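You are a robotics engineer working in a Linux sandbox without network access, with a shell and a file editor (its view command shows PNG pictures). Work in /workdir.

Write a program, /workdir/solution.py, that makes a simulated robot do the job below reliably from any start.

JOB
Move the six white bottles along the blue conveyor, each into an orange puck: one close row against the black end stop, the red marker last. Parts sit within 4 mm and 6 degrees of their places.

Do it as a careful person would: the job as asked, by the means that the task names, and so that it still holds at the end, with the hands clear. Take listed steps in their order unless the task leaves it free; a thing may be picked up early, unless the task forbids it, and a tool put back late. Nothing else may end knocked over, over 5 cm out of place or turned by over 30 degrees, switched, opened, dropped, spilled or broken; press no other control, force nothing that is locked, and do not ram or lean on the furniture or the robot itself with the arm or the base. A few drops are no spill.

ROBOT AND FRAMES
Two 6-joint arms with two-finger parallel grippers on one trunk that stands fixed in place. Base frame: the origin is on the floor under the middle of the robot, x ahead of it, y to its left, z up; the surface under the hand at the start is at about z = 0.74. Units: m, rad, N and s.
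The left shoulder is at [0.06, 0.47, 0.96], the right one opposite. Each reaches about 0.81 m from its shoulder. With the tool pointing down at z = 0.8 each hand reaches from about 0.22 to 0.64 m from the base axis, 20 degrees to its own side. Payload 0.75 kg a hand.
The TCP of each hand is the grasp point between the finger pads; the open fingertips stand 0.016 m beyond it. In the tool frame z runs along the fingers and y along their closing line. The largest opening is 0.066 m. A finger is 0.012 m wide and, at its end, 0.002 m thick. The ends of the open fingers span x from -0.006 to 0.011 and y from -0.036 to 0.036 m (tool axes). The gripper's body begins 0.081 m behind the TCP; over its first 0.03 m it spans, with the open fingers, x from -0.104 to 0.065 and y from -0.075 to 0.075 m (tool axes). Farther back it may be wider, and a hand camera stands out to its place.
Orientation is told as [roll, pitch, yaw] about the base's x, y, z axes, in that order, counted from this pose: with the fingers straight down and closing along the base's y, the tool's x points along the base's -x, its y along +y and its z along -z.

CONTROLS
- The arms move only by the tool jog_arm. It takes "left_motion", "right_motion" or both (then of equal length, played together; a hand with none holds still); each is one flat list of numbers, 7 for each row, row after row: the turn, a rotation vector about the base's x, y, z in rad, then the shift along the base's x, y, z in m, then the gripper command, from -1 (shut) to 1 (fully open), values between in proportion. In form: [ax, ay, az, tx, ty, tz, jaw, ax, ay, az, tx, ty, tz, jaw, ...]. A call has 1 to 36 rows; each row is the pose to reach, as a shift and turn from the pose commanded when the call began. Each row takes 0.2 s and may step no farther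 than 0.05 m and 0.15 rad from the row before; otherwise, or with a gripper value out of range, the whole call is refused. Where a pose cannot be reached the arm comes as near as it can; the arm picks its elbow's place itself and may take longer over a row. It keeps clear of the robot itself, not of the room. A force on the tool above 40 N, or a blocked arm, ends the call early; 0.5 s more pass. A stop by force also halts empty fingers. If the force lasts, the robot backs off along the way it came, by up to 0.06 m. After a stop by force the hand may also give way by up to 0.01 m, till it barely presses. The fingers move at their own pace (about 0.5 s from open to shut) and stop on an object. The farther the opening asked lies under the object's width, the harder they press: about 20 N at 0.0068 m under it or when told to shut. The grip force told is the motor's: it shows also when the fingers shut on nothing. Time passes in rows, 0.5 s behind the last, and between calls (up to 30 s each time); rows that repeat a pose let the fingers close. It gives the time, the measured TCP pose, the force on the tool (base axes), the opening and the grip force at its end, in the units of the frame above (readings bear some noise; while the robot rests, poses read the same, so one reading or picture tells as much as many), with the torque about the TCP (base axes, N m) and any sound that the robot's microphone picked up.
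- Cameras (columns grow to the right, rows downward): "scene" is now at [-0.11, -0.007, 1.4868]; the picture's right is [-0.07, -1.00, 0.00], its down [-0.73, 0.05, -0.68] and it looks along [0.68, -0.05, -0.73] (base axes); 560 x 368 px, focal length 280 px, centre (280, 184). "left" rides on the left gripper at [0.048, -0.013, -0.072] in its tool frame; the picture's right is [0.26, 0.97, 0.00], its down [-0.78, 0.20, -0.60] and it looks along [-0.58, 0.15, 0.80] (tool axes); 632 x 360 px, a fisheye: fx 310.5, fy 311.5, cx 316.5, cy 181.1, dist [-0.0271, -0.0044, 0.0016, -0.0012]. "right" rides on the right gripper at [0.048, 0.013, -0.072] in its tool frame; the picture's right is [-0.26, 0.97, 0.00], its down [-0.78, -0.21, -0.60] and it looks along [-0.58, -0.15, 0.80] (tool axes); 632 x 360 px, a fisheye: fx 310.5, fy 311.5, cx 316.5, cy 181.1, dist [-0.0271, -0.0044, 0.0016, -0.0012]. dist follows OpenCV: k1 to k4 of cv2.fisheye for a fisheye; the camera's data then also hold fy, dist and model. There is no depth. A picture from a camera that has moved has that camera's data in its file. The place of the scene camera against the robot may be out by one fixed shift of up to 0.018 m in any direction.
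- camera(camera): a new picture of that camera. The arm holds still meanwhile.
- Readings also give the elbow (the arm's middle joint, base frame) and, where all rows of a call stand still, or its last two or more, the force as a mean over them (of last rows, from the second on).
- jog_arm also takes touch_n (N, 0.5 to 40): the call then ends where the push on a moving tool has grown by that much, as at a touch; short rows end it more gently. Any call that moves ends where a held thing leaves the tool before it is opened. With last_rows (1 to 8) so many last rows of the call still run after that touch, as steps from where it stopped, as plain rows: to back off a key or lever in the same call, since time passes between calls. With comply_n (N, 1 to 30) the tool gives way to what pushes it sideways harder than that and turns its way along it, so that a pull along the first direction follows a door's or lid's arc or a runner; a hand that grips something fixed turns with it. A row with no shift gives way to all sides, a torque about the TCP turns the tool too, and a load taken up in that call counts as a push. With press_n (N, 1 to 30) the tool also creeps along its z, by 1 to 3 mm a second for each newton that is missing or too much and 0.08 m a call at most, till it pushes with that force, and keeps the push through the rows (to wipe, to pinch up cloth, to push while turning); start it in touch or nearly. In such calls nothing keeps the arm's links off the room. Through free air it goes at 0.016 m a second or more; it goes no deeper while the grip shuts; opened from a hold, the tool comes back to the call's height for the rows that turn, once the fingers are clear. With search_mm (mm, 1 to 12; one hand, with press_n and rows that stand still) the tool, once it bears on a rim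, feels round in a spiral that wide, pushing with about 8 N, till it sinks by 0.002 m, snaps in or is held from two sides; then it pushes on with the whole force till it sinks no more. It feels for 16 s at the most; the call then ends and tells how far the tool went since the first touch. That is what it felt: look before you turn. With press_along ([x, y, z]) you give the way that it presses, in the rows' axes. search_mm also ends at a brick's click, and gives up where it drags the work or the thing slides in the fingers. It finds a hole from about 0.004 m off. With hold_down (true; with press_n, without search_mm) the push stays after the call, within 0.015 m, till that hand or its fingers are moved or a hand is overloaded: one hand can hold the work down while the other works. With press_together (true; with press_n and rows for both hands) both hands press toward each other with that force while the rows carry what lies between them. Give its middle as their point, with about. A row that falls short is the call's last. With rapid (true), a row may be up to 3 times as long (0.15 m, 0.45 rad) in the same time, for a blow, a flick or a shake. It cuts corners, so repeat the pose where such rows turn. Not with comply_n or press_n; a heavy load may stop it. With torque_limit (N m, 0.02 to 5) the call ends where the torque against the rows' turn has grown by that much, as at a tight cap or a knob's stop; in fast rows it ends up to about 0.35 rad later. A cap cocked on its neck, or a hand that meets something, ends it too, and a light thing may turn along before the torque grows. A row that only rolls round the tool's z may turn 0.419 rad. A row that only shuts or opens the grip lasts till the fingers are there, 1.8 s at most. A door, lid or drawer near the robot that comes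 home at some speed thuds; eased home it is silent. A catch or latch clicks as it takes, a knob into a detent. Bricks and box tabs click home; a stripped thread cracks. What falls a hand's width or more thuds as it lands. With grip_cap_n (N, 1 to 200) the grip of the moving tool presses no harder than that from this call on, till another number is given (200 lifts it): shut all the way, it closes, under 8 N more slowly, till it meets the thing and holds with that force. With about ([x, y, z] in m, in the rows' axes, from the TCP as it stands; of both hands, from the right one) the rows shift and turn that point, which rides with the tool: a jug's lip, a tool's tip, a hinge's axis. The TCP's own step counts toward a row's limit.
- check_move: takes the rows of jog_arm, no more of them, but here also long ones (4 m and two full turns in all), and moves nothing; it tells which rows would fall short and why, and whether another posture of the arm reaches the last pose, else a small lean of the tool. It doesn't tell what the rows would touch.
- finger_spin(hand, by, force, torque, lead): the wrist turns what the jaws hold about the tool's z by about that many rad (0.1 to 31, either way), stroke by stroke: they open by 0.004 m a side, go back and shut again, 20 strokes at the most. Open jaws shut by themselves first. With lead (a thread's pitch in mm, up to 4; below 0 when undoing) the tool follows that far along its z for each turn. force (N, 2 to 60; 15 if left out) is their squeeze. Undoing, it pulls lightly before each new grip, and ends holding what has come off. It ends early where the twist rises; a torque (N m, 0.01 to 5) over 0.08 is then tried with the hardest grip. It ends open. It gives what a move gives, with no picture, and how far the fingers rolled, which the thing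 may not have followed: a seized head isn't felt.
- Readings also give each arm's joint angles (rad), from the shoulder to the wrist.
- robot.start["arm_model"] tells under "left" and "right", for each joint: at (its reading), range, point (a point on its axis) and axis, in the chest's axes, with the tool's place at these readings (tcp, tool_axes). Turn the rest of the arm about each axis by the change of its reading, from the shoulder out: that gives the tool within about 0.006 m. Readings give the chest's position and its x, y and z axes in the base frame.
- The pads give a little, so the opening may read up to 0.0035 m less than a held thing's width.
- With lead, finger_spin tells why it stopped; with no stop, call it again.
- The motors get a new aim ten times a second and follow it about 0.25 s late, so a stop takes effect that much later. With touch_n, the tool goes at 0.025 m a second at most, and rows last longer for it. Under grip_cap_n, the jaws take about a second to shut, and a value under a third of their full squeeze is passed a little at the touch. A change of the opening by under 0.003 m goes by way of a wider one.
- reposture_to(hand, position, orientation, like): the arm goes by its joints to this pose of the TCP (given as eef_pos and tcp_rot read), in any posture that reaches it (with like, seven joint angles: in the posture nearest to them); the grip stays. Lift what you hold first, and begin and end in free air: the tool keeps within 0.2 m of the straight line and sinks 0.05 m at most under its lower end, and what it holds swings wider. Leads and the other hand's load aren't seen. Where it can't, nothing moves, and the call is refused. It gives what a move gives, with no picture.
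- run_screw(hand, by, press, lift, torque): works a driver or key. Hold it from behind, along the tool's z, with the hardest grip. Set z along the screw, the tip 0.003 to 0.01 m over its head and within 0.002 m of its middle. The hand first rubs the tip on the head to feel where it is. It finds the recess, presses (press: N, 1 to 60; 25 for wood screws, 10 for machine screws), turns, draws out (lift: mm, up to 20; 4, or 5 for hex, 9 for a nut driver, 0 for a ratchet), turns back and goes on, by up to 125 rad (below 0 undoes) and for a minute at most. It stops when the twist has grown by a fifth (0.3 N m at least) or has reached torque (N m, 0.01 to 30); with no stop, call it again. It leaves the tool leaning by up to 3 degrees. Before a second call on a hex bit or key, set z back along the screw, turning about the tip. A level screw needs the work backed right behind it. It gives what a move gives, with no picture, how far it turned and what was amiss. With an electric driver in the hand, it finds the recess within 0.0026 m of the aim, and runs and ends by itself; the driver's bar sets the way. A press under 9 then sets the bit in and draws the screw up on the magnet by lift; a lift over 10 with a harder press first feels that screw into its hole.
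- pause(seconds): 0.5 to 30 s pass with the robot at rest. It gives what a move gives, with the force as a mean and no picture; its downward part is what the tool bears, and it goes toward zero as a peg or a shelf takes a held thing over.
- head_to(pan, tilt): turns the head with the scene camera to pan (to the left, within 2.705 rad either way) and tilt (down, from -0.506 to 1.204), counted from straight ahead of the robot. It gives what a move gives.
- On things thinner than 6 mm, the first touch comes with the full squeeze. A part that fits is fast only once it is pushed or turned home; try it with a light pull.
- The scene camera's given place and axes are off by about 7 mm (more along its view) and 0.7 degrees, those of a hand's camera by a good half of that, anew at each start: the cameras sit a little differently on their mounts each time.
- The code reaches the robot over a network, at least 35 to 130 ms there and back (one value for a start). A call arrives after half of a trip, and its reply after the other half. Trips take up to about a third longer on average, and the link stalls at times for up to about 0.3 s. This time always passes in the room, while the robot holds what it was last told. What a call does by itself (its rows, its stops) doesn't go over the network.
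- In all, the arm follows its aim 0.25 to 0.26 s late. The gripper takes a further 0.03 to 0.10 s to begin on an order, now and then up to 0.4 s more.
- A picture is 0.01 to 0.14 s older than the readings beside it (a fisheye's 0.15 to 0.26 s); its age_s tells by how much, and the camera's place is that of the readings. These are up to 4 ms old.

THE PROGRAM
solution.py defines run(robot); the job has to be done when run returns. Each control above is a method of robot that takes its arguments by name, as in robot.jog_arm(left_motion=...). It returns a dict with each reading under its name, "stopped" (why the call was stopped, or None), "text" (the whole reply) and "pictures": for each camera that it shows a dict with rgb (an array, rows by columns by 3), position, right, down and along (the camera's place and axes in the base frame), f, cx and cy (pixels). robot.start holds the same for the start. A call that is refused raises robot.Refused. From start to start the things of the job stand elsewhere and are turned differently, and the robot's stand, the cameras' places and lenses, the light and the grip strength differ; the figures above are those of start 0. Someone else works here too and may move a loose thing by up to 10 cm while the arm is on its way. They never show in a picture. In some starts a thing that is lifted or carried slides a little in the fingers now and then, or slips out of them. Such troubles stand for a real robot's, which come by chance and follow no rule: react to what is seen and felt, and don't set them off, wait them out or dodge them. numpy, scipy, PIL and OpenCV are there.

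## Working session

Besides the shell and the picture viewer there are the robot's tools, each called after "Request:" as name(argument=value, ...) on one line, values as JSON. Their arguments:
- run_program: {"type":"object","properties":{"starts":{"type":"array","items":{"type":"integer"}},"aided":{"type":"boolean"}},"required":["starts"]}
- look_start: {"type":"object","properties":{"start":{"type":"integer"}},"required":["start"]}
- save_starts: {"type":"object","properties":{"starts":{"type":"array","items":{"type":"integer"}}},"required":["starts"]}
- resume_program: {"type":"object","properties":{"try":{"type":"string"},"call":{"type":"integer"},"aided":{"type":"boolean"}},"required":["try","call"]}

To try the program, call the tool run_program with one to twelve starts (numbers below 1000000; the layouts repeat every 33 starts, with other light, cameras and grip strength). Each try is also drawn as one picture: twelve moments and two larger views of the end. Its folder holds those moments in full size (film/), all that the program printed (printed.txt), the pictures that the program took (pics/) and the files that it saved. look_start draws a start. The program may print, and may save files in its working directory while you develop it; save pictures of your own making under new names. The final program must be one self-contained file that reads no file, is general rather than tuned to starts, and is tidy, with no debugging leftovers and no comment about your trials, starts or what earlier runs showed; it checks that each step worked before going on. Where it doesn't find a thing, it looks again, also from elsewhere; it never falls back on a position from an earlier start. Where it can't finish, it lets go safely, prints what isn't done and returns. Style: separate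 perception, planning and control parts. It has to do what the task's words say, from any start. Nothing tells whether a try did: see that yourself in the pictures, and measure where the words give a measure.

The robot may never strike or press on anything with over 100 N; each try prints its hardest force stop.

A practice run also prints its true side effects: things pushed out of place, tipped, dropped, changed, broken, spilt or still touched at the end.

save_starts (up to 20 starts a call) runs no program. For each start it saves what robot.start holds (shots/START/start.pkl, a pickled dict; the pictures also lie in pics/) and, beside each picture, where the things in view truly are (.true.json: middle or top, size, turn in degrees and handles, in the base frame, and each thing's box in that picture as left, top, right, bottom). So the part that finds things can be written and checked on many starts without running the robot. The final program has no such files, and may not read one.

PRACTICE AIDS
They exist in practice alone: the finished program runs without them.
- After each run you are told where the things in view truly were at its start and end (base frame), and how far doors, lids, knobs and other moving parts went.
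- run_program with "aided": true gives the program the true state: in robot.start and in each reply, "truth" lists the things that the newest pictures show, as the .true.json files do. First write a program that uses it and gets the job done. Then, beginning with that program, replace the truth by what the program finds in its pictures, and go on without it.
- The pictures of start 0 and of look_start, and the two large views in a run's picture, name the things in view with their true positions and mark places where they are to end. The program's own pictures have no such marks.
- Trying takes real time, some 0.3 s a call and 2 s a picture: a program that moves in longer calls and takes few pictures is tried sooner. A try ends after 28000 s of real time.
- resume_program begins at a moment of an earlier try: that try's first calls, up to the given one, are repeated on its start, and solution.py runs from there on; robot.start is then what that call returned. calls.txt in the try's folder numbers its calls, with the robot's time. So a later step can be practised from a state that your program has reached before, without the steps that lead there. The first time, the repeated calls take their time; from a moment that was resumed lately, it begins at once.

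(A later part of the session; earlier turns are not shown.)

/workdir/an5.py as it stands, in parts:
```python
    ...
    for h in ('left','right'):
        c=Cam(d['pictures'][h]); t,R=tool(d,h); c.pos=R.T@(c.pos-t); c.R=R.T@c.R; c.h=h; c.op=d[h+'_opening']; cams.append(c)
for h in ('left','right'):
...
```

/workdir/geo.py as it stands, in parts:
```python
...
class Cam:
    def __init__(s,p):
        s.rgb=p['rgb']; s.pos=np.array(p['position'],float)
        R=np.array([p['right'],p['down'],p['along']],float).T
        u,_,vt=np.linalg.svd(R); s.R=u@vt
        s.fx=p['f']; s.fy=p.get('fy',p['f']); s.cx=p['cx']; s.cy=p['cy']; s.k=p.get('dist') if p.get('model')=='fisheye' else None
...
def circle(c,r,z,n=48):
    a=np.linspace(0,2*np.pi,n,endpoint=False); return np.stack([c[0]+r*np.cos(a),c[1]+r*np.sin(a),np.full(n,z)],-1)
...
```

```bash
mkdir -p /workdir/src; cd /workdir/src; cat > a_model.py <<'E'
"""Build a close row of bottles in pucks against the conveyor's end stop, the red marker last."""
from collections import namedtuple

import cv2
import numpy as np
from scipy.ndimage import gaussian_filter1d, map_coordinates
from scipy.spatial import ConvexHull
from scipy.spatial.transform import Rotation

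# ======================================================================================
# Geometry: poses, the arms' kinematics and the shapes of the things
# ======================================================================================

HANDS = ("right", "left")
UP = np.array([0.0, 0.0, 1.0])


def turn(vector):
    return cv2.Rodrigues(np.asarray(vector, float))[0]


def turn_vector(matrix):
    return Rotation.from_matrix(matrix).as_rotvec()


def about_y(angle):
    c, s = np.cos(angle), np.sin(angle)
    return np.array([[c, 0, s], [0, 1, 0], [-s, 0, c]])


def about_z(angle):
    c, s = np.cos(angle), np.sin(angle)
    return np.array([[c, -s, 0], [s, c, 0], [0, 0, 1]])


def length(vector):
    return np.linalg.norm(vector, axis=-1)


def unit(vector):
    return vector / np.maximum(length(vector), 1e-12)[..., None]


class Pose:
    """A rigid placement. `a @ b` chains poses, `a @ points` carries points."""

    def __init__(self, p=(0, 0, 0), R=None):
        self.p = np.array(p, float)
        self.R = np.eye(3) if R is None else R

    def __matmul__(self, other):
        if isinstance(other, Pose):
            return Pose(self.p + self.R @ other.p, self.R @ other.R)
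        return np.asarray(other, float) @ self.R.T + self.p

    def inverse(self):
        return Pose(-self.R.T @ self.p, self.R.T)

    def shifted(self, shift):
        return Pose(self.p + shift, self.R)

    def turned(self, vector, pivot):
        rotation = turn(vector)
        return Pose(pivot + rotation @ (self.p - pivot), rotation @ self.R)

    def toward(self, other, share):
        return Pose(self.p + share * (other.p - self.p), turn(share * self.turn_to(other)) @ self.R)

    def turn_to(self, other):
        return turn_vector(other.R @ self.R.T)

    def lean(self):
        return float(np.arccos(np.clip(self.R[2, 2], -1, 1)))


class Solid:
    """A convex body, for telling what hides what."""

    def __init__(self, corners):
        self.planes = np.unique(ConvexHull(corners).equations.round(7), axis=0)

    def blocks(self, eye, points):
        """Which of the sight lines from the eye to the points pass through the body."""
        slope = (points - eye) @ self.planes[:, :3].T
        reach = -(self.planes[:, :3] @ eye + self.planes[:, 3]) / np.where(slope == 0, 1e-12, slope)
        enter = np.where(slope < 0, reach, 0.0).max(axis=1)
        return enter < np.where(slope >= 0, reach, 1.0).min(axis=1).clip(max=1.0)


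def box_corners(xs, ys, zs):
    return np.array([(x, y, z) for x in xs for y in ys for z in zs])


def ring(radius, z, angles):
    return np.stack([radius * np.cos(angles), radius * np.sin(angles), np.full(np.shape(angles), z)], -1)


def prism(radius, low, high):
    angles = np.linspace(0, 2 * np.pi, 12, endpoint=False)
    return Solid(np.vstack([ring(radius, low, angles), ring(radius, high, angles)]))


SHOULDER = {"left": np.array([0.06, 0.47, 0.96]), "right": np.array([0.06, -0.47, 0.96])}
UPPER_ARM = np.array([0.05955, 0.0, 0.3])
FOREARM = 0.3
WRIST_TO_TCP = 0.19974
ELBOW_OFFSET = np.arctan2(UPPER_ARM[0], UPPER_ARM[2])
TOOL_DOWN = np.diag([-1.0, 1.0, -1.0])
MAX_OPENING = 0.066


def links(hand, q):
    """Poses of the upper arm, the forearm and the tool."""
    upper = Pose(SHOULDER[hand], about_z(q[0]) @ about_y(q[1]))
    fore = Pose(upper @ UPPER_ARM, upper.R @ about_y(q[2]))
    R = fore.R @ about_z(q[3]) @ about_y(q[4]) @ about_z(q[5])
    return upper, fore, Pose(fore.p + FOREARM * fore.R[:, 2] + WRIST_TO_TCP * R[:, 2], R)


def forward(hand, q):
    return links(hand, q)[2]


def inverse(hand, tool):
    """Joint angles with the elbow up; a pose out of reach gives a straight arm."""
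    wrist = tool.p - WRIST_TO_TCP * tool.R[:, 2] - SHOULDER[hand]
    span, upper = length(wrist), length(UPPER_ARM)
    lift = np.arccos(np.clip((upper ** 2 + span ** 2 - FOREARM ** 2) / (2 * upper * span), -1, 1))
    bend = np.arccos(np.clip((span ** 2 - upper ** 2 - FOREARM ** 2) / (2 * upper * FOREARM), -1, 1))
    q0 = np.arctan2(wrist[1], wrist[0])
    q1 = np.arctan2(length(wrist[:2]), wrist[2]) - lift - ELBOW_OFFSET
    q2 = bend + ELBOW_OFFSET
    M = (about_z(q0) @ about_y(q1 + q2)).T @ tool.R
    return np.array([q0, q1, q2, np.arctan2(M[1, 2], M[0, 2]), np.arccos(np.clip(M[2, 2], -1, 1)),
                     np.arctan2(M[2, 1], -M[2, 0])])


def tool_axes(heading, tilt):
    """Fingers closing level; they point down, swung out by tilt toward the heading."""
    return about_z(heading) @ about_y(-tilt) @ TOOL_DOWN


def read_tool(reply, hand):
    R = Rotation.from_euler("xyz", reply[hand + "_tcp_rot"]).as_matrix() @ TOOL_DOWN
    return Pose(reply[hand + "_eef_pos"], R)


# The finger on the tool's +y side, y counted from half the opening.
TIP = np.array([0.0029, 0.0, 0.016])
FINGER_BACK = np.array([[-0.0021, -0.0003, 0.016], [-0.0244, 0.0055, -0.05]])
FINGER_END = np.array([[-0.0021, -0.0003, 0.016], [0.0078, -0.0003, 0.016]])
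FINGER_FRONT = np.array([[0.0078, 0.0007, 0.016], [0.0195, 0.0235, -0.04]])
FINGER_CORNERS = np.vstack([box_corners((-0.003, 0.009), (-0.001, 0.002), (0.0165,)),
                            box_corners((-0.025, 0.021), (0.004, 0.025), (-0.04,))])
KNUCKLE_CORNERS = np.vstack([box_corners((-0.025, 0.022), (0.003, 0.032), (-0.036,)),
                             box_corners((-0.028, 0.028), (0.004, 0.034), (-0.046, -0.08))])
BODY_CORNERS = box_corners((-0.104, 0.065), (-0.075, 0.075), (-0.081, -0.111))

TABLE_Z = 0.74
BELT_Z = 0.802
BELT_LENGTH = 0.82
BELT_HALF_WIDTH = 0.028
FRAME_HALF_WIDTH = 0.036
RAIL_INNER, RAIL_OUTER, RAIL_FOOT, RAIL_TOP = 0.027, 0.033, 0.004, 0.0135
STOP_THICKNESS, STOP_HEIGHT = 0.014, 0.036

PITCH = 0.05
PUCK_RADIUS, PUCK_HOLE, PUCK_HEIGHT, PUCK_FLOOR = 0.025, 0.0185, 0.028, 0.005
BOTTLE_RADIUS, LABEL_LOW, LABEL_HIGH = 0.0175, 0.0075, 0.0675
CAP_RADIUS, CAP_LOW, BOTTLE_HEIGHT = 0.014, 0.080, 0.096
STEM_RADIUS, MARKER_HEIGHT = 0.011, 0.096
BOTTLES = 6

# Each kind of thing as a stack of cylinders: radius, foot, top.
SHAPES = {
    "puck": [(PUCK_RADIUS, 0.0, PUCK_HEIGHT)],
    "bottle": [(BOTTLE_RADIUS, 0.0, LABEL_HIGH), (CAP_RADIUS, CAP_LOW, BOTTLE_HEIGHT)],
    "marker": [(PUCK_RADIUS, 0.0, PUCK_HEIGHT), (STEM_RADIUS, PUCK_HEIGHT, MARKER_HEIGHT)],
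}
E
cat > b_percep.py <<'E'


# ======================================================================================
# Perception: pictures, outlines, and one estimate of the things and of the arms' errors
# ======================================================================================


def ramp(value, low, high):
    return np.clip((value - low) / (high - low), 0.0, 1.0)


class Picture:
    """A camera picture with its lens and its colour-balanced channels."""

    def __init__(self, data):
        self.focal = np.array([data["f"], data.get("fy", data["f"])], float)
        self.centre = np.array([data["cx"], data["cy"]], float)
        self.dist = np.array(data["dist"]) if data.get("model") == "fisheye" else None
        u, _, vt = np.linalg.svd(np.array([data["right"], data["down"], data["along"]], float).T)
        self.given_pose = Pose(data["position"], u @ vt)

        rgb = np.asarray(data["rgb"], np.float32)
        self.size = np.array(rgb.shape[1::-1])
        sparse = rgb[::4, ::4].reshape(-1, 3)
        top, low = sparse.max(axis=1), sparse.min(axis=1)
        plain = (top > 0.55 * np.percentile(top, 80)) & (top - low < 0.42 * top)
        red, green, blue = np.moveaxis(rgb / np.median(sparse[plain], axis=0), -1, 0)
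        light = np.maximum(np.maximum(red, green), blue)
        warmth = (red - blue) / (red + blue + 0.25)
        yellowish = ramp((green - blue) / np.maximum(red - blue, 0.05), 0.14, 0.26)
        self.channels = {
            "warm": red - blue,
            "cold": np.maximum(blue - red, 0.0),
            "light": np.minimum(light, 0.9),
            "dark": -np.minimum(light, 0.7),
            "white": red,
            "orange": ramp(warmth, 0.15, 0.3) * yellowish,
            "red": ramp(warmth, 0.15, 0.3) * (1 - yellowish),
            "blue": ramp(-warmth, 0.12, 0.22),
            "black": 1 - ramp(light, 0.35, 0.6),
            "pale": ramp(np.minimum(red, green), 0.45, 0.75),
            "cream": ramp(warmth, 0.0, 0.05) * ramp(green, 0.45, 0.75),
        }

    def project(self, points):
        """Pixels of points given in the camera's frame."""
        radial = np.maximum(length(points[..., :2]), 1e-12)
        angle = np.arctan2(radial, points[..., 2])
        if self.dist is None:
            spread = np.tan(np.minimum(angle, 1.4))
        else:
            angle = np.minimum(angle, 1.6)
            spread = angle * np.polyval([*self.dist[::-1], 1.0], angle ** 2)
        return points[..., :2] * (spread / radial)[..., None] * self.focal + self.centre

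    def gradient(self, points):
        """How the pixels change with the points: n x 2 x 3."""
        pixels = self.project(points)
        return np.stack([(self.project(points + step) - pixels) / 1e-6 for step in 1e-6 * np.eye(3)], -1)

    def contains(self, pixels, margin=4):
        inside = np.all((pixels > margin) & (pixels < self.size - 1 - margin), axis=-1)
        if self.dist is not None:
            inside &= length(pixels - self.centre) < self.size[0] / 2 - margin
        return inside

    def sample(self, channel, pixels):
        return map_coordinates(self.channels[channel], [pixels[..., 1], pixels[..., 0]], order=1, mode="nearest")

    def find_edges(self, channel, pixels, normals, reach):
        """Offset along each normal of the steepest fall of the channel, and how steep it is."""
        offsets = np.arange(-np.ceil(reach.max()) - 4, np.ceil(reach.max()) + 4.25, 0.5)
        probes = pixels[:, None] + normals[:, None] * offsets[:, None]
        fall = -2 * gaussian_filter1d(self.sample(channel, probes), 2.0, axis=1, order=1)
        nearness = np.abs(offsets) / reach[:, None]
        best = np.argmax(fall * (1 - 0.5 * nearness ** 2) * (nearness <= 1) * self.contains(probes), axis=1)
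        best, rows = best.clip(1, len(offsets) - 2), np.arange(len(pixels))
        before, peak, after = fall[rows, best - 1], fall[rows, best], fall[rows, best + 1]
        offset = offsets[best] + 0.25 * (before - after) / np.minimum(before - 2 * peak + after, -1e-9)
        return offset, np.where((peak >= before) & (peak >= after) & (nearness[rows, best] <= 1), peak, 0.0)


# ---- Outlines: points on an edge, with its tangent and the way out, in the thing's frame.

Outline = namedtuple("Outline", "name channel points tangents outward")
EDGE_CONTRAST = {"warm": 0.03, "cold": 0.04, "light": 0.04, "dark": 0.03, "white": 0.04}


def arc(name, channel, radius, z, angles, outward=None):
    radial = ring(1.0, 0.0, angles)
    outward = radial if outward is None else np.tile(outward, (len(angles), 1))
    return Outline(name, channel, ring(radius, z, angles), np.cross(UP, radial), outward)


def line(name, channel, start, end, outward, count):
    start, end = np.array(start), np.array(end)
    points = start + np.linspace(0.08, 0.92, count)[:, None] * (end - start)
    return Outline(name, channel, points, np.tile(unit(end - start), (count, 1)), np.tile(outward, (count, 1)))


def facing(eye, radius):
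    """The bearing of the eye from a cylinder's axis, and half the angle of the side that it sees."""
    return np.arctan2(eye[1], eye[0]), np.arccos(min(1.0, radius / max(length(eye[:2]), 1e-9)))


def flanks(name, channel, eye, radius, low, high, count):
    bearing, half = facing(eye, radius)
    return [line(name, channel, ring(radius, low, angle), ring(radius, high, angle), ring(1.0, 0.0, angle), count)
            for angle in (bearing - half, bearing + half) if half > 0.5]


def rim(name, channel, eye, radius, z, near, count, share=0.92):
    """The near or far part of a cylinder's rim, as part of its silhouette."""
    bearing, half = facing(eye, radius)
    angles = np.linspace(-share, share, count) * (half if near else np.pi - half) + bearing + (0 if near else np.pi)
    return [arc(name, channel, radius, z, angles)] if not near or half > 0.4 else []


def band_edge(name, eye, radius, z, outward):
    """Where a light band round a bottle ends on the dark glass."""
    bearing, half = facing(eye, radius)
    return [arc(name, "light", radius, z, bearing + half * np.linspace(-0.8, 0.8, 12), outward)] if half > 0.5 else []


def disc_outlines(name, eye):
    return (rim(name + " top", "warm", eye, PUCK_RADIUS, PUCK_HEIGHT, False, 18)
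            + rim(name + " foot", "warm", eye, PUCK_RADIUS, 0.0, True, 12)
            + flanks(name + " side", "warm", eye, PUCK_RADIUS, 0.0, PUCK_HEIGHT, 4))


def puck_outlines(eye):
    angles = np.linspace(0, 2 * np.pi, 20, endpoint=False)
    hole = arc("hole", "white", PUCK_HOLE, PUCK_HEIGHT, angles)
    return disc_outlines("puck", eye) + [hole._replace(outward=-hole.outward)]


def marker_outlines(eye):
    return (disc_outlines("base", eye) + rim("stem top", "warm", eye, STEM_RADIUS, MARKER_HEIGHT, False, 8)
            + flanks("stem side", "warm", eye, STEM_RADIUS, PUCK_HEIGHT + 0.015, MARKER_HEIGHT, 8))


def bottle_outlines(eye):
    return (band_edge("label top", eye, BOTTLE_RADIUS, LABEL_HIGH, UP)
            + band_edge("label foot", eye, BOTTLE_RADIUS, LABEL_LOW, -UP)
            + band_edge("cap foot", eye, CAP_RADIUS, CAP_LOW, -UP)
            + flanks("label side", "white", eye, BOTTLE_RADIUS, LABEL_LOW, LABEL_HIGH, 10)
            + flanks("cap side", "warm", eye, CAP_RADIUS, CAP_LOW, BOTTLE_HEIGHT, 3)
            + rim("cap top", "warm", eye, CAP_RADIUS, BOTTLE_HEIGHT, False, 10))


def belt_outlines(eye):
    """The borders of the blue: a rail's upper edge, the belt's own edge, and the foot of the stop."""
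    found = []
    for side in (-1, 1):
        across = side * eye[0]
        rail = across > RAIL_INNER
        x, z = (RAIL_INNER, RAIL_TOP) if rail else (RAIL_INNER, RAIL_FOOT)
        name = "rail top" if rail else "rail foot"
        if not rail and x + (x - across) * z / (eye[2] - z) > BELT_HALF_WIDTH:
            x, z, name = BELT_HALF_WIDTH, 0.0, "belt edge"
        outward = np.array([side, 0, 0]) if not rail else np.array([side, 0, -1.0])
        for start in np.arange(0.0, BELT_LENGTH - 0.1, 0.2):
            found.append(line(name, "cold", (side * x, start, z), (side * x, start + 0.2, z), outward, 14))
    if eye[1] > 0.02:
        found.append(line("stop", "cold", (-0.018, 0, 0), (0.018, 0, 0), (0, -1.0, 0), 8))
    return found


def finger_outlines(opening):
    found = []
    for side in (-1, 1):
        for edge, outward, count in ((FINGER_BACK, (-1.0, 0, 0), 14), (FINGER_END, UP, 5), (FINGER_FRONT, (1.0, 0, 0), 14)):
            start, end = (edge + (0, opening / 2, 0)) * (1, side, 1)
            cut = (0.2, 0.8) if edge is FINGER_END else (0.0, 0.85)
            found.append(line("finger", "dark", *(start + share * (end - start) for share in cut), outward, count))
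    return found


OUTLINES = {"puck": puck_outlines, "bottle": bottle_outlines, "marker": marker_outlines, "belt": belt_outlines}
SOLIDS = {kind: [prism(r - 0.0003, low + 0.0005, high - 0.0005) for r, low, high in shape]
          for kind, shape in SHAPES.items()}
SOLIDS["belt"] = [Solid(box_corners(xs, ys, zs)) for xs, ys, zs in (
    ((-FRAME_HALF_WIDTH, FRAME_HALF_WIDTH), (-0.05, BELT_LENGTH), (TABLE_Z - BELT_Z, -0.001)),
    ((-RAIL_OUTER, -RAIL_INNER - 0.001), (0, BELT_LENGTH), (0.0, RAIL_TOP - 0.001)),
    ((RAIL_INNER + 0.001, RAIL_OUTER), (0, BELT_LENGTH), (RAIL_FOOT + 0.001, RAIL_TOP - 0.001)),
    ((-FRAME_HALF_WIDTH, FRAME_HALF_WIDTH), (-STOP_THICKNESS, -0.001), (0, STOP_HEIGHT)))]
FINGER_SOLIDS = {side: [Solid(corners * (1, side, 1)) for corners in (FINGER_CORNERS, KNUCKLE_CORNERS)] for side in (-1, 1)}
ARM_SOLIDS = (prism(0.06, 0.0, 0.32), prism(0.05, -0.04, 0.34),
              Solid(np.vstack([BODY_CORNERS, box_corners((-0.04, 0.04), (-0.04, 0.04), (-0.24,))])))


# ---- Templates: where a standing thing shows which colour, +x pointing at the camera.

def fan(radius, z, first, last, count):
    return ring(radius, z, np.radians(np.linspace(first, last, count)))


TEMPLATES = {
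    "puck": [("orange", 1, fan(0.0215, PUCK_HEIGHT, 0, 330, 12)),
             ("orange", -1, np.vstack([fan(0.031, PUCK_HEIGHT, 90, 270, 7), fan(0.031, 0.0, -60, 60, 5)]))],
    "marker": [("red", 1, np.vstack([fan(0.02, PUCK_HEIGHT, -90, 90, 5), fan(0.025, 0.018, -50, 50, 3),
                                     [(0, 0, z) for z in (0.05, 0.07, 0.085, 0.094)]])),
               ("red", -1, np.vstack([fan(0.017, MARKER_HEIGHT, 90, 270, 5), fan(0.031, 0.003, -80, 80, 5)]))],
    "bottle": [("black", 1, fan(0.0165, 0.0725, -50, 50, 5)),
               ("pale", 1, np.vstack([fan(BOTTLE_RADIUS, z, -45, 45, 3) for z in (0.063, 0.047, 0.033)])),
               ("cream", 1, np.vstack([fan(CAP_RADIUS, 0.089, -45, 45, 3), fan(0.007, BOTTLE_HEIGHT, 0, 270, 4)])),
               ("black", -1, fan(0.0235, 0.070, -90, 90, 2))],
}
TEMPLATE_MIDDLE = {"puck": PUCK_HEIGHT, "marker": 0.05, "bottle": 0.07}
TEMPLATE_PASS = {"puck": 0.55, "marker": 0.55, "bottle": 0.5}


def detect(picture, eye, kind, spots, hidden):
    """Those of the spots where a thing of the kind stands, the surest first."""
    to_camera = eye.inverse()
    toward = unit((eye.p - spots) * (1, 1, 0))
    axes = np.stack([toward, np.cross(UP, toward), np.broadcast_to(UP, spots.shape)], axis=1)
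    score = np.ones(len(spots))
    for channel, sign, points in TEMPLATES[kind]:
        shown = np.ones((len(spots), len(points)), bool)
        places = spots[:, None] + points @ axes
        pixels = picture.project(to_camera @ places)
        shown = picture.contains(pixels, 1)
        value = picture.sample(channel, pixels)
        value = value if sign > 0 else 1 - value
        promising = np.flatnonzero((value * shown).mean(axis=1) > 0.3)
        shown[promising] &= ~hidden(places[promising].reshape(-1, 3)).reshape(-1, len(points))
        score *= (value * shown).sum(axis=1) / np.maximum(shown.sum(axis=1), (0.7 if sign > 0 else 0.5) * len(points))
        keep = score > TEMPLATE_PASS[kind]
        spots, axes, score = spots[keep], axes[keep], score[keep]
    found = []
    while len(spots):
        distance = length(spots - spots[np.argmax(score)])
        weight = np.maximum(score - 0.88 * score.max(), 0) * (distance < 0.012)
        found.append(weight @ spots / weight.sum())
        spots, score = spots[distance > 0.03], score[distance > 0.03]
    return found


def grid(xs, ys, z, step):
    return box_corners(np.arange(*xs, step), np.arange(*ys, step), (z,))


def detect_belt(picture, eye):
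    """The belt's rough pose: its origin at the foot of the stop, its y against the flow."""
    step = 0.004
    xs, ys = np.arange(0.35, 0.85, step), np.arange(-0.85, 0.85, step)
    plane = np.stack([*np.meshgrid(xs, ys, indexing="ij"), np.full((len(xs), len(ys)), BELT_Z)], -1)
    pixels = picture.project(eye.inverse() @ plane)
    blue = (picture.sample("blue", pixels) > 0.5) & picture.contains(pixels, 1)
    count, labels, stats, _ = cv2.connectedComponentsWithStats(blue.astype(np.uint8), connectivity=4)
    strips = [k for k in range(1, count) if stats[k, cv2.CC_STAT_WIDTH] * step > 0.3
              and 0.02 < stats[k, cv2.CC_STAT_AREA] / stats[k, cv2.CC_STAT_WIDTH] * step < 0.065]
    if not strips:
        return None
    strip = plane[labels == max(strips, key=lambda k: stats[k, cv2.CC_STAT_AREA])]
    end = np.percentile(strip[:, 1], 0.4)
    free = strip[(strip[:, 1] > end + 0.03) & (strip[:, 1] < end + 0.4)]
    slope, x = np.polyfit(free[:, 1] - end, free[:, 0], 1)
    return Pose((x - 0.003, end, BELT_Z), about_z(-np.arctan(slope)))


# ---- The estimate

class Belief:
    """A Gaussian over named blocks of numbers."""

    def __init__(self):
        self.mean, self.cov, self.block = np.zeros(0), np.zeros((0, 0)), {}

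    def restart(self, key, sigma):
        if key not in self.block:
            self.block[key] = np.arange(len(self.mean), len(self.mean) + len(sigma))
            self.mean, self.cov = np.pad(self.mean, (0, len(sigma))), np.pad(self.cov, (0, len(sigma)))
        at = self.block[key]
        self.mean[at] = self.cov[at] = self.cov[:, at] = 0.0
        self.loosen(key, np.maximum(sigma, 1e-6))

    def loosen(self, key, sigma):
        at = self.block[key]
        self.cov[at, at] += np.square(sigma)

    def solve(self, rows, misfit):
        """The mean and covariance once `rows @ change = misfit` is measured with unit noise."""
        cov = np.linalg.solve(np.eye(len(self.mean)) + self.cov @ (rows.T @ rows), self.cov)
        return self.mean + cov @ (rows.T @ misfit), (cov + cov.T) / 2


class Thing:
    """One thing: `base` is its pose in the room, or in the tool of its holder, before correction."""

    def __init__(self, kind, name):
        self.kind, self.name = kind, name
        self.base = self.holder = None
        self.pivot = np.zeros(3)
        self.confirmed = self.missing = False


Edges = namedtuple("Edges", "owner name rows misfit sharp scale pixels normals")

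# Per arm: joint zeros, shift of the shoulder, shift and turn of the camera on its mount.
ARM_DOUBT = np.r_[0.015, 0.012, 0.012, 0.06, 0.025, 0.06, [0.006] * 3, [0.004] * 3, [0.005] * 3]
ARM_DRIFT = np.r_[[0.0004] * 3, [0.001] * 3, [0.0002] * 3, [0.0] * 6]
SCENE_DOUBT = np.r_[[0.013] * 3, [0.012] * 3]
SCENE_DRIFT = np.r_[[0.0002] * 3, [0.0004] * 3]


def sliding(sigma):
    """The doubt about a thing that stands on a level surface."""
    return np.array([sigma, sigma, 0.0002, 0, 0, 0])


class World:
    """Keeps track of all things and learns, from the same pictures, where the hands truly are."""

    def __init__(self, start):
        self.belief = Belief()
        self.belief.restart("scene", SCENE_DOUBT)
        self.mounts, self.joints, self.opening = {}, {}, {}
        for hand in HANDS:
            self.belief.restart(hand, ARM_DOUBT)
            self.mounts[hand] = read_tool(start, hand).inverse() @ Picture(start["pictures"][hand]).given_pose
        self.belt = Thing("belt", "belt")
        self.pucks = [Thing("puck", f"puck {k + 1}") for k in range(BOTTLES)]
        self.bottles = [Thing("bottle", f"bottle {k + 1}") for k in range(BOTTLES)]
        self.marker = Thing("marker", "marker")
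        self.things = [self.marker] + self.pucks + self.bottles
        for thing in self.things + [self.belt]:
            self.belief.restart(thing.name, np.zeros(6))
        self.note(start)

    def note(self, reply):
        for hand in HANDS:
            self.joints[hand] = inverse(hand, read_tool(reply, hand))
            self.opening[hand] = reply[hand + "_opening"]

    # Poses under the present estimate, or under the trial values `state`.

    def values(self, key, state=None):
        return (self.belief.mean if state is None else state)[self.belief.block[key]]

    def tool(self, hand, state=None):
        errors = self.values(hand, state)
        return forward(hand, self.joints[hand] + errors[:6]).shifted(errors[6:9])

    def joints_for(self, hand, tool):
        """The joint readings at which the tool truly has this pose."""
        errors = self.values(hand)
        return inverse(hand, tool.shifted(-errors[6:9])) - errors[:6]

    def own_pose(self, thing, state=None):
        change = self.values(thing.name, state)
        return thing.base.turned(change[3:], thing.pivot).shifted(change[:3])

    def pose(self, thing, state=None):
        pose = self.own_pose(thing, state)
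        return self.tool(thing.holder, state) @ pose if thing.holder else pose

    def eye(self, camera, picture, state=None):
        errors = self.values(camera, state)[-6:]
        mount = picture.given_pose if camera == "scene" else self.mounts[camera]
        mount = mount.turned(errors[3:], mount.p).shifted(errors[:3])
        return mount if camera == "scene" else self.tool(camera, state) @ mount

    def known(self):
        return [thing for thing in self.things if thing.base is not None]

    def put(self, thing, pose, doubt):
        thing.base, thing.pivot, thing.holder, thing.missing = pose, pose.p, None, False
        self.belief.restart(thing.name, doubt)

    def attach(self, thing, hand, grip, doubt):
        thing.base, thing.pivot, thing.holder = grip, TIP, hand
        self.belief.restart(thing.name, doubt)

    def doubt(self, thing, sigma):
        self.belief.loosen(thing.name, sigma)

    # Reading a picture.

    def observe(self, camera, picture, fingers=False):
        """Update the estimate; afterwards each thing tells whether it was confirmed or is missing."""
        self.belief.loosen(camera, SCENE_DRIFT if camera == "scene" else ARM_DRIFT)
        if fingers:
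            self.fit(camera, picture, [camera], (36, 24, 12, 6, 3, 3))
            return
        if self.belt.base is None:
            pose = detect_belt(picture, self.eye(camera, picture))
            if pose is None:
                return
            self.put(self.belt, pose, np.array([0.015, 0.015, 0.0002, 0, 0, 0.02]))
            self.fit(camera, picture, [self.belt], (8, 5, 3, 2))
        detected = self.match(camera, picture)
        owners = [self.belt] + self.known()
        while True:
            before = self.belief.mean.copy(), self.belief.cov.copy()
            support = self.fit(camera, picture, owners, (16, 8, 4, 2.5, 2.5))
            for thing in self.things:
                shown, agreeing = support.get(thing, (0, 0))
                if thing in owners or thing.base is None:
                    thing.confirmed = agreeing >= max(12, 0.45 * shown)
                    if thing.confirmed or (shown >= 30 and thing not in detected):
                        thing.missing = not thing.confirmed and agreeing < 0.3 * shown
            misleading = [thing for thing in owners[1:] if not thing.confirmed and support.get(thing, (0, 0))[1]]
            if not misleading:
                return
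            self.belief.mean, self.belief.cov = before
            owners = [owner for owner in owners if owner not in misleading]

    def twist_rows(self, pose_under, keys, state):
        """A pose, and how it moves with the state: 6 x n, as a twist about the origin."""
        pose, rows = pose_under(state), np.zeros((6, len(state)))
        for at in np.concatenate([self.belief.block[key] for key in keys if key]):
            trial = state.copy()
            trial[at] += 1e-6
            moved = pose_under(trial)
            skew = moved.R @ pose.R.T
            spin = np.array([skew[2, 1], skew[0, 2], skew[1, 0]]) / 1e-6
            rows[:, at] = np.r_[(moved.p - pose.p) / 1e-6 - np.cross(spin, pose.p), spin]
        return pose, rows

    def eye_rows(self, camera, picture, state):
        return self.twist_rows(lambda trial: self.eye(camera, picture, trial), [camera], state)

    def owner_rows(self, owner, state):
        if owner in HANDS:
            return self.twist_rows(lambda trial: self.tool(owner, trial), [owner], state)
        return self.twist_rows(lambda trial: self.pose(owner, trial), [owner.name, owner.holder], state)

    def screens(self, camera, things):
        """The solids that can stand in a camera's way, with their poses."""
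        found = [(self.pose(thing), solid) for thing in things for solid in SOLIDS[thing.kind]]
        for hand in HANDS:
            upper, fore, _ = links(hand, self.joints[hand])
            tool = self.tool(hand)
            if hand != camera:
                found += zip((upper, fore, tool), ARM_SOLIDS)
            for side, solids in FINGER_SOLIDS.items():
                found += [(tool @ Pose((0, side * self.opening[hand] / 2, 0)), solid) for solid in solids]
        return [(pose.inverse(), solid) for pose, solid in found]

    @staticmethod
    def hidden(screens, eye, points):
        blocked = np.zeros(len(points), bool)
        for to_own, solid in screens:
            blocked |= solid.blocks(to_own @ eye.p, to_own @ points)
        return blocked

    def sightings(self, camera, picture):
        """Rough places of the standing things that the picture shows: (kind, foot)."""
        eye, belt = self.eye(camera, picture), self.pose(self.belt)
        screens = self.screens(camera, [self.belt] + [thing for thing in self.things if thing.holder])
        table = belt @ grid((-0.42, -0.045), (-0.12, BELT_LENGTH + 0.1), TABLE_Z - BELT_Z, 0.004)
        lane = belt @ grid((-0.021, 0.022), (0.0, BELT_LENGTH), 0.0, 0.003)
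        return [(kind, spot) for kind in TEMPLATES for spots in (table, lane)
                for spot in detect(picture, eye, kind, spots, lambda points: self.hidden(screens, eye, points))]

    def match(self, camera, picture):
        """Pair the sightings with the things, the plainest first; a thing that has moved starts afresh."""
        eye = self.eye(camera, picture)
        sightings = [(kind, spot, picture.project(eye.inverse() @ (spot + UP * TEMPLATE_MIDDLE[kind])))
                     for kind, spot in self.sightings(camera, picture)]
        matched = []
        while True:
            pairs = []
            view = self.eye_rows(camera, picture, self.belief.mean)
            for thing in self.known():
                near = [k for k, (kind, spot, _) in enumerate(sightings) if kind == thing.kind and thing not in matched
                        and not thing.holder and np.all(np.abs(spot - thing.base.p) < (0.08, 0.08, 0.02))]
                if near:
                    pixel, rows, noise = self.expected(thing, picture, view)
                    spread = np.linalg.inv(rows @ self.belief.cov @ rows.T + noise ** 2 * np.eye(2))
                    for k in near:
                        misfit = sightings[k][2] - pixel
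                        pairs.append((misfit @ spread @ misfit, k, thing, rows / noise, misfit / noise))
            if not pairs or min(pair[0] for pair in pairs) > 12:
                break
            _, k, thing, rows, misfit = min(pairs, key=lambda pair: pair[0] + 4 * (pair[2].kind == "bottle"))
            self.belief.mean, self.belief.cov = self.belief.solve(rows, misfit)
            matched.append(thing)
            del sightings[k]
        for kind, spot, pixel in sightings:
            thing = self.stray(camera, picture, kind, spot, matched)
            if thing:
                self.put(thing, Pose(spot), sliding(0.05))
                now, rows, noise = self.expected(thing, picture, self.eye_rows(camera, picture, self.belief.mean))
                self.belief.mean, self.belief.cov = self.belief.solve(rows / noise, (pixel - now) / noise)
                matched.append(thing)
        return matched

    def stray(self, camera, picture, kind, spot, matched):
        """The thing that an unexplained sighting must be, if any."""
        free = [thing for thing in self.things if thing.kind == kind and thing not in matched and not thing.holder]
        placed = [thing for thing in free if thing.base is not None]
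        close = [thing for thing in placed if length(self.pose(thing).p - spot) < 0.035]
        gone = [thing for thing in placed if thing.missing]
        choice = close or gone
        if choice:
            return min(choice, key=lambda thing: length(self.pose(thing).p - spot))
        return next((thing for thing in free if thing.base is None), None)

    def expected(self, thing, picture, view):
        """Where the picture should show a thing's middle, how that moves with the state, and its noise."""
        eye, eye_rows = view
        pose, rows = self.owner_rows(thing, self.belief.mean)
        point = pose @ (UP * TEMPLATE_MIDDLE[thing.kind])
        seen = eye.inverse() @ point
        slope = picture.gradient(seen[None])[0] @ eye.R.T
        rows = np.hstack([slope, np.cross(point, slope)]) @ (rows - eye_rows)
        return picture.project(seen), rows, 1.0 + 0.003 * picture.focal[0] / length(seen)

    def edges(self, camera, picture, owners, state, widest):
        """Look for the owners' outlines near where the state puts them."""
        eye, eye_rows = self.eye_rows(camera, picture, state)
        to_camera = eye.inverse()
        parts = []
        for owner in owners:
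            pose, rows = self.owner_rows(owner, state)
            outlines = (finger_outlines(self.opening[owner]) if owner in HANDS
                        else OUTLINES[owner.kind](pose.inverse() @ eye.p))
            parts += [(owner, outline, pose, rows - eye_rows, pose @ outline.points) for outline in outlines]
        everything = np.vstack([part[4] for part in parts])
        shown = picture.contains(picture.project(to_camera @ everything), 6)
        if owners != [camera]:
            present = [self.belt] + [thing for thing in self.known() if not thing.missing]
            kept, self.belief.mean = self.belief.mean, state
            shown[shown] = ~self.hidden(self.screens(camera, present), eye, everything[shown])
            self.belief.mean = kept
        found = []
        for (owner, outline, pose, twist, points), use in zip(parts, np.split(shown, np.cumsum([len(p[4]) for p in parts]))):
            if not use.any():
                continue
            points, seen = points[use], to_camera @ points[use]
            pixels, slope = picture.project(seen), picture.gradient(seen) @ eye.R.T
            tangents = unit(np.einsum("nij,nj->ni", slope, outline.tangents[use] @ pose.R.T))
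            normals = tangents[:, ::-1] * (1, -1)
            normals *= np.sign(np.einsum("ni,nij,nj->n", normals, slope, outline.outward[use] @ pose.R.T))[:, None]
            pull = np.einsum("ni,nij->nj", normals, slope)
            rows = np.hstack([pull, np.cross(points, pull)]) @ twist
            spread = np.sqrt(np.maximum(np.sum(rows @ self.belief.cov * rows, axis=1), 0))
            misfit, contrast = picture.find_edges(outline.channel, pixels, normals, np.minimum(3 * spread + 2.5, widest))
            found.append(Edges(owner, outline.name, rows, misfit, contrast > EDGE_CONTRAST[outline.channel],
                               length(pull), pixels, normals))
        return found

    def fit(self, camera, picture, owners, reaches):
        """Fit the outlines to the picture, coarse to fine. Gives each owner's shown and agreeing points."""
        state, cov, found = self.belief.mean.copy(), self.belief.cov, []
        for reach in reaches:
            found = self.edges(camera, picture, owners, state, reach)
            if not found:
                return {}
            rows = np.vstack([part.rows for part in found])
            misfit = np.concatenate([part.misfit for part in found])
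            sharp = np.concatenate([part.sharp for part in found])
            noise = np.concatenate([np.hypot(0.4, 0.00025 * part.scale) for part in found])
            crowd = np.concatenate([np.full(len(part.sharp), max(1.0, part.sharp.sum() / 4)) for part in found])
            target, left = misfit + rows @ (state - self.belief.mean), np.zeros(len(misfit))
            for _ in range(4):
                weight = sharp / (noise * np.sqrt(crowd) * (1 + (left / np.maximum(2 * noise, reach / 3)) ** 2))
                state, cov = self.belief.solve(rows * weight[:, None], target * weight)
                left = target - rows @ (state - self.belief.mean)
        self.belief.mean, self.belief.cov = state, cov
        agreeing = sharp & (np.abs(left) < 1.0 + 2 * noise)
        support = {}
        for part, good in zip(found, np.split(agreeing, np.cumsum([len(part.sharp) for part in found]))):
            shown, count = support.get(part.owner, (0, 0))
            support[part.owner] = shown + len(good), count + good.sum()
        return support
E
cd /workdir; cat > dv.py <<'E'
import sys,pickle,json,time,types,numpy as np,cv2
from PIL import Image
np.set_printoptions(suppress=True,precision=1,linewidth=200)
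import glob
def load():
    m=types.ModuleType('sol'); sys.modules['sol']=m
    for f in sorted(glob.glob('/workdir/src/[a-e]_*.py')): exec(compile(open(f).read(),f,'exec'),m.__dict__)
    return m
S=load()
def sheet(ims,cols,name='/workdir/v/a.png'):
    h=max(i.shape[0] for i in ims); w=max(i.shape[1] for i in ims); rows=(len(ims)+cols-1)//cols
    W=np.zeros((rows*h,cols*w,3),np.uint8)
    for i,m in enumerate(ims): W[i//cols*h:i//cols*h+m.shape[0],i%cols*w:i%cols*w+m.shape[1]]=m
    Image.fromarray(W).save(name)
def draw(w,cam,data,s=1,owners=None):
    pic=S.Picture(data); im=cv2.resize(data['rgb'],None,fx=s,fy=s,interpolation=cv2.INTER_CUBIC)
    for e in w.edges(cam,pic,owners or [w.belt]+w.known(),w.belief.mean,2.5):
        for p,m,sh in zip(e.pixels,e.misfit,e.sharp):
            cv2.circle(im,tuple(np.round((p+.5)*s-.5).astype(int).tolist()),0 if s<1.5 else 1,(255,0,255) if not sh else (0,255,0) if abs(m)<1.5 else (255,255,0),-1)
    return im
KIND={'orange puck':'puck','white bottle':'bottle','red lot marker':'marker'}
def errs(w,truth):
    out=[]
    for t in w.known():
        c=[x for x in truth if KIND.get(x['name'])==t.kind]
        if not c: continue
        p=w.pose(t)@[0,0,.014 if t.kind=='puck' else .048]
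        d=min((p-np.array(x['centre']) for x in c),key=np.linalg.norm); out.append((t,d))
    return out
E
cat > t1.py <<'E'
from dv import *
ims=[]
for s in range(12):
    d=pickle.load(open(f'shots/{s}/start.pkl','rb')); T=json.load(open(f'shots/{s}/pics/000_scene.true.json'))['things']
    w=S.World(d); t0=time.time()
    for h in S.HANDS: w.observe(h,S.Picture(d['pictures'][h]),fingers=True)
    for c in ('scene','right','left','scene'):
        w.observe(c,S.Picture(d['pictures'][c]))
        if w.belt.base is None: print(s,'no belt'); break
        E=np.array([e for t,e in errs(w,T)])[:,:2]*1000
        print(s,c,''.join('-' if t.base is None else 'C' if t.confirmed else 'M' if t.missing else '.' for t in w.things),E.mean(0),abs(E-E.mean(0)).max(0),w.pose(w.belt).p*1000,np.degrees(S.turn_vector(w.pose(w.belt).R)[2]).round(2),'%.1fs'%(time.time()-t0))
        if s in(0,2) and len(ims)<8: ims.append(draw(w,c,d['pictures'][c],1.5))
sheet(ims[:3]+ims[4:7],2)
E
python3 t1.py
```

```text
0 no belt
1 no belt
2 scene CCCCCCCCCCC-- [ 2.  -3.6] [3.3 9. ] [ 573.1 -410.7  802. ] 0.58 0.6s
2 right CCC.CCC....-- [-3.1 -4.7] [2.5 6. ] [ 564.6 -407.   802. ] 0.29 1.1s
2 left C.C..CCCCCCCC [-1.7 -4.5] [1.9 5.6] [ 565.  -406.4  802. ] 0.24 1.7s
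2 scene CCCCCCCCCCCCC [-1.7 -4.8] [2.  6.2] [ 565.9 -408.   802.1] 0.32 2.3s
3 no belt
4 scene CCCCCCCC----- [-13.9  26.5] [2.7 4.9] [ 552.1 -514.9  802. ] 0.09 0.5s
4 right CCCCCCC.----- [-11.   10.2] [2.1 6.5] [ 559.1 -534.3  802. ] 0.62 0.9s
4 left CCC.CC.CCCCC- [-7.5  3.2] [1.9 8.1] [ 562.8 -543.5  802. ] 0.68 1.3s
4 scene CCCCCCCC....- [-7.6  3.2] [1.9 8.3] [ 562.9 -543.7  802. ] 0.68 1.9s
5 no belt
6 no belt
7 no belt
8 no belt
9 no belt
10 no belt
11 no belt
```

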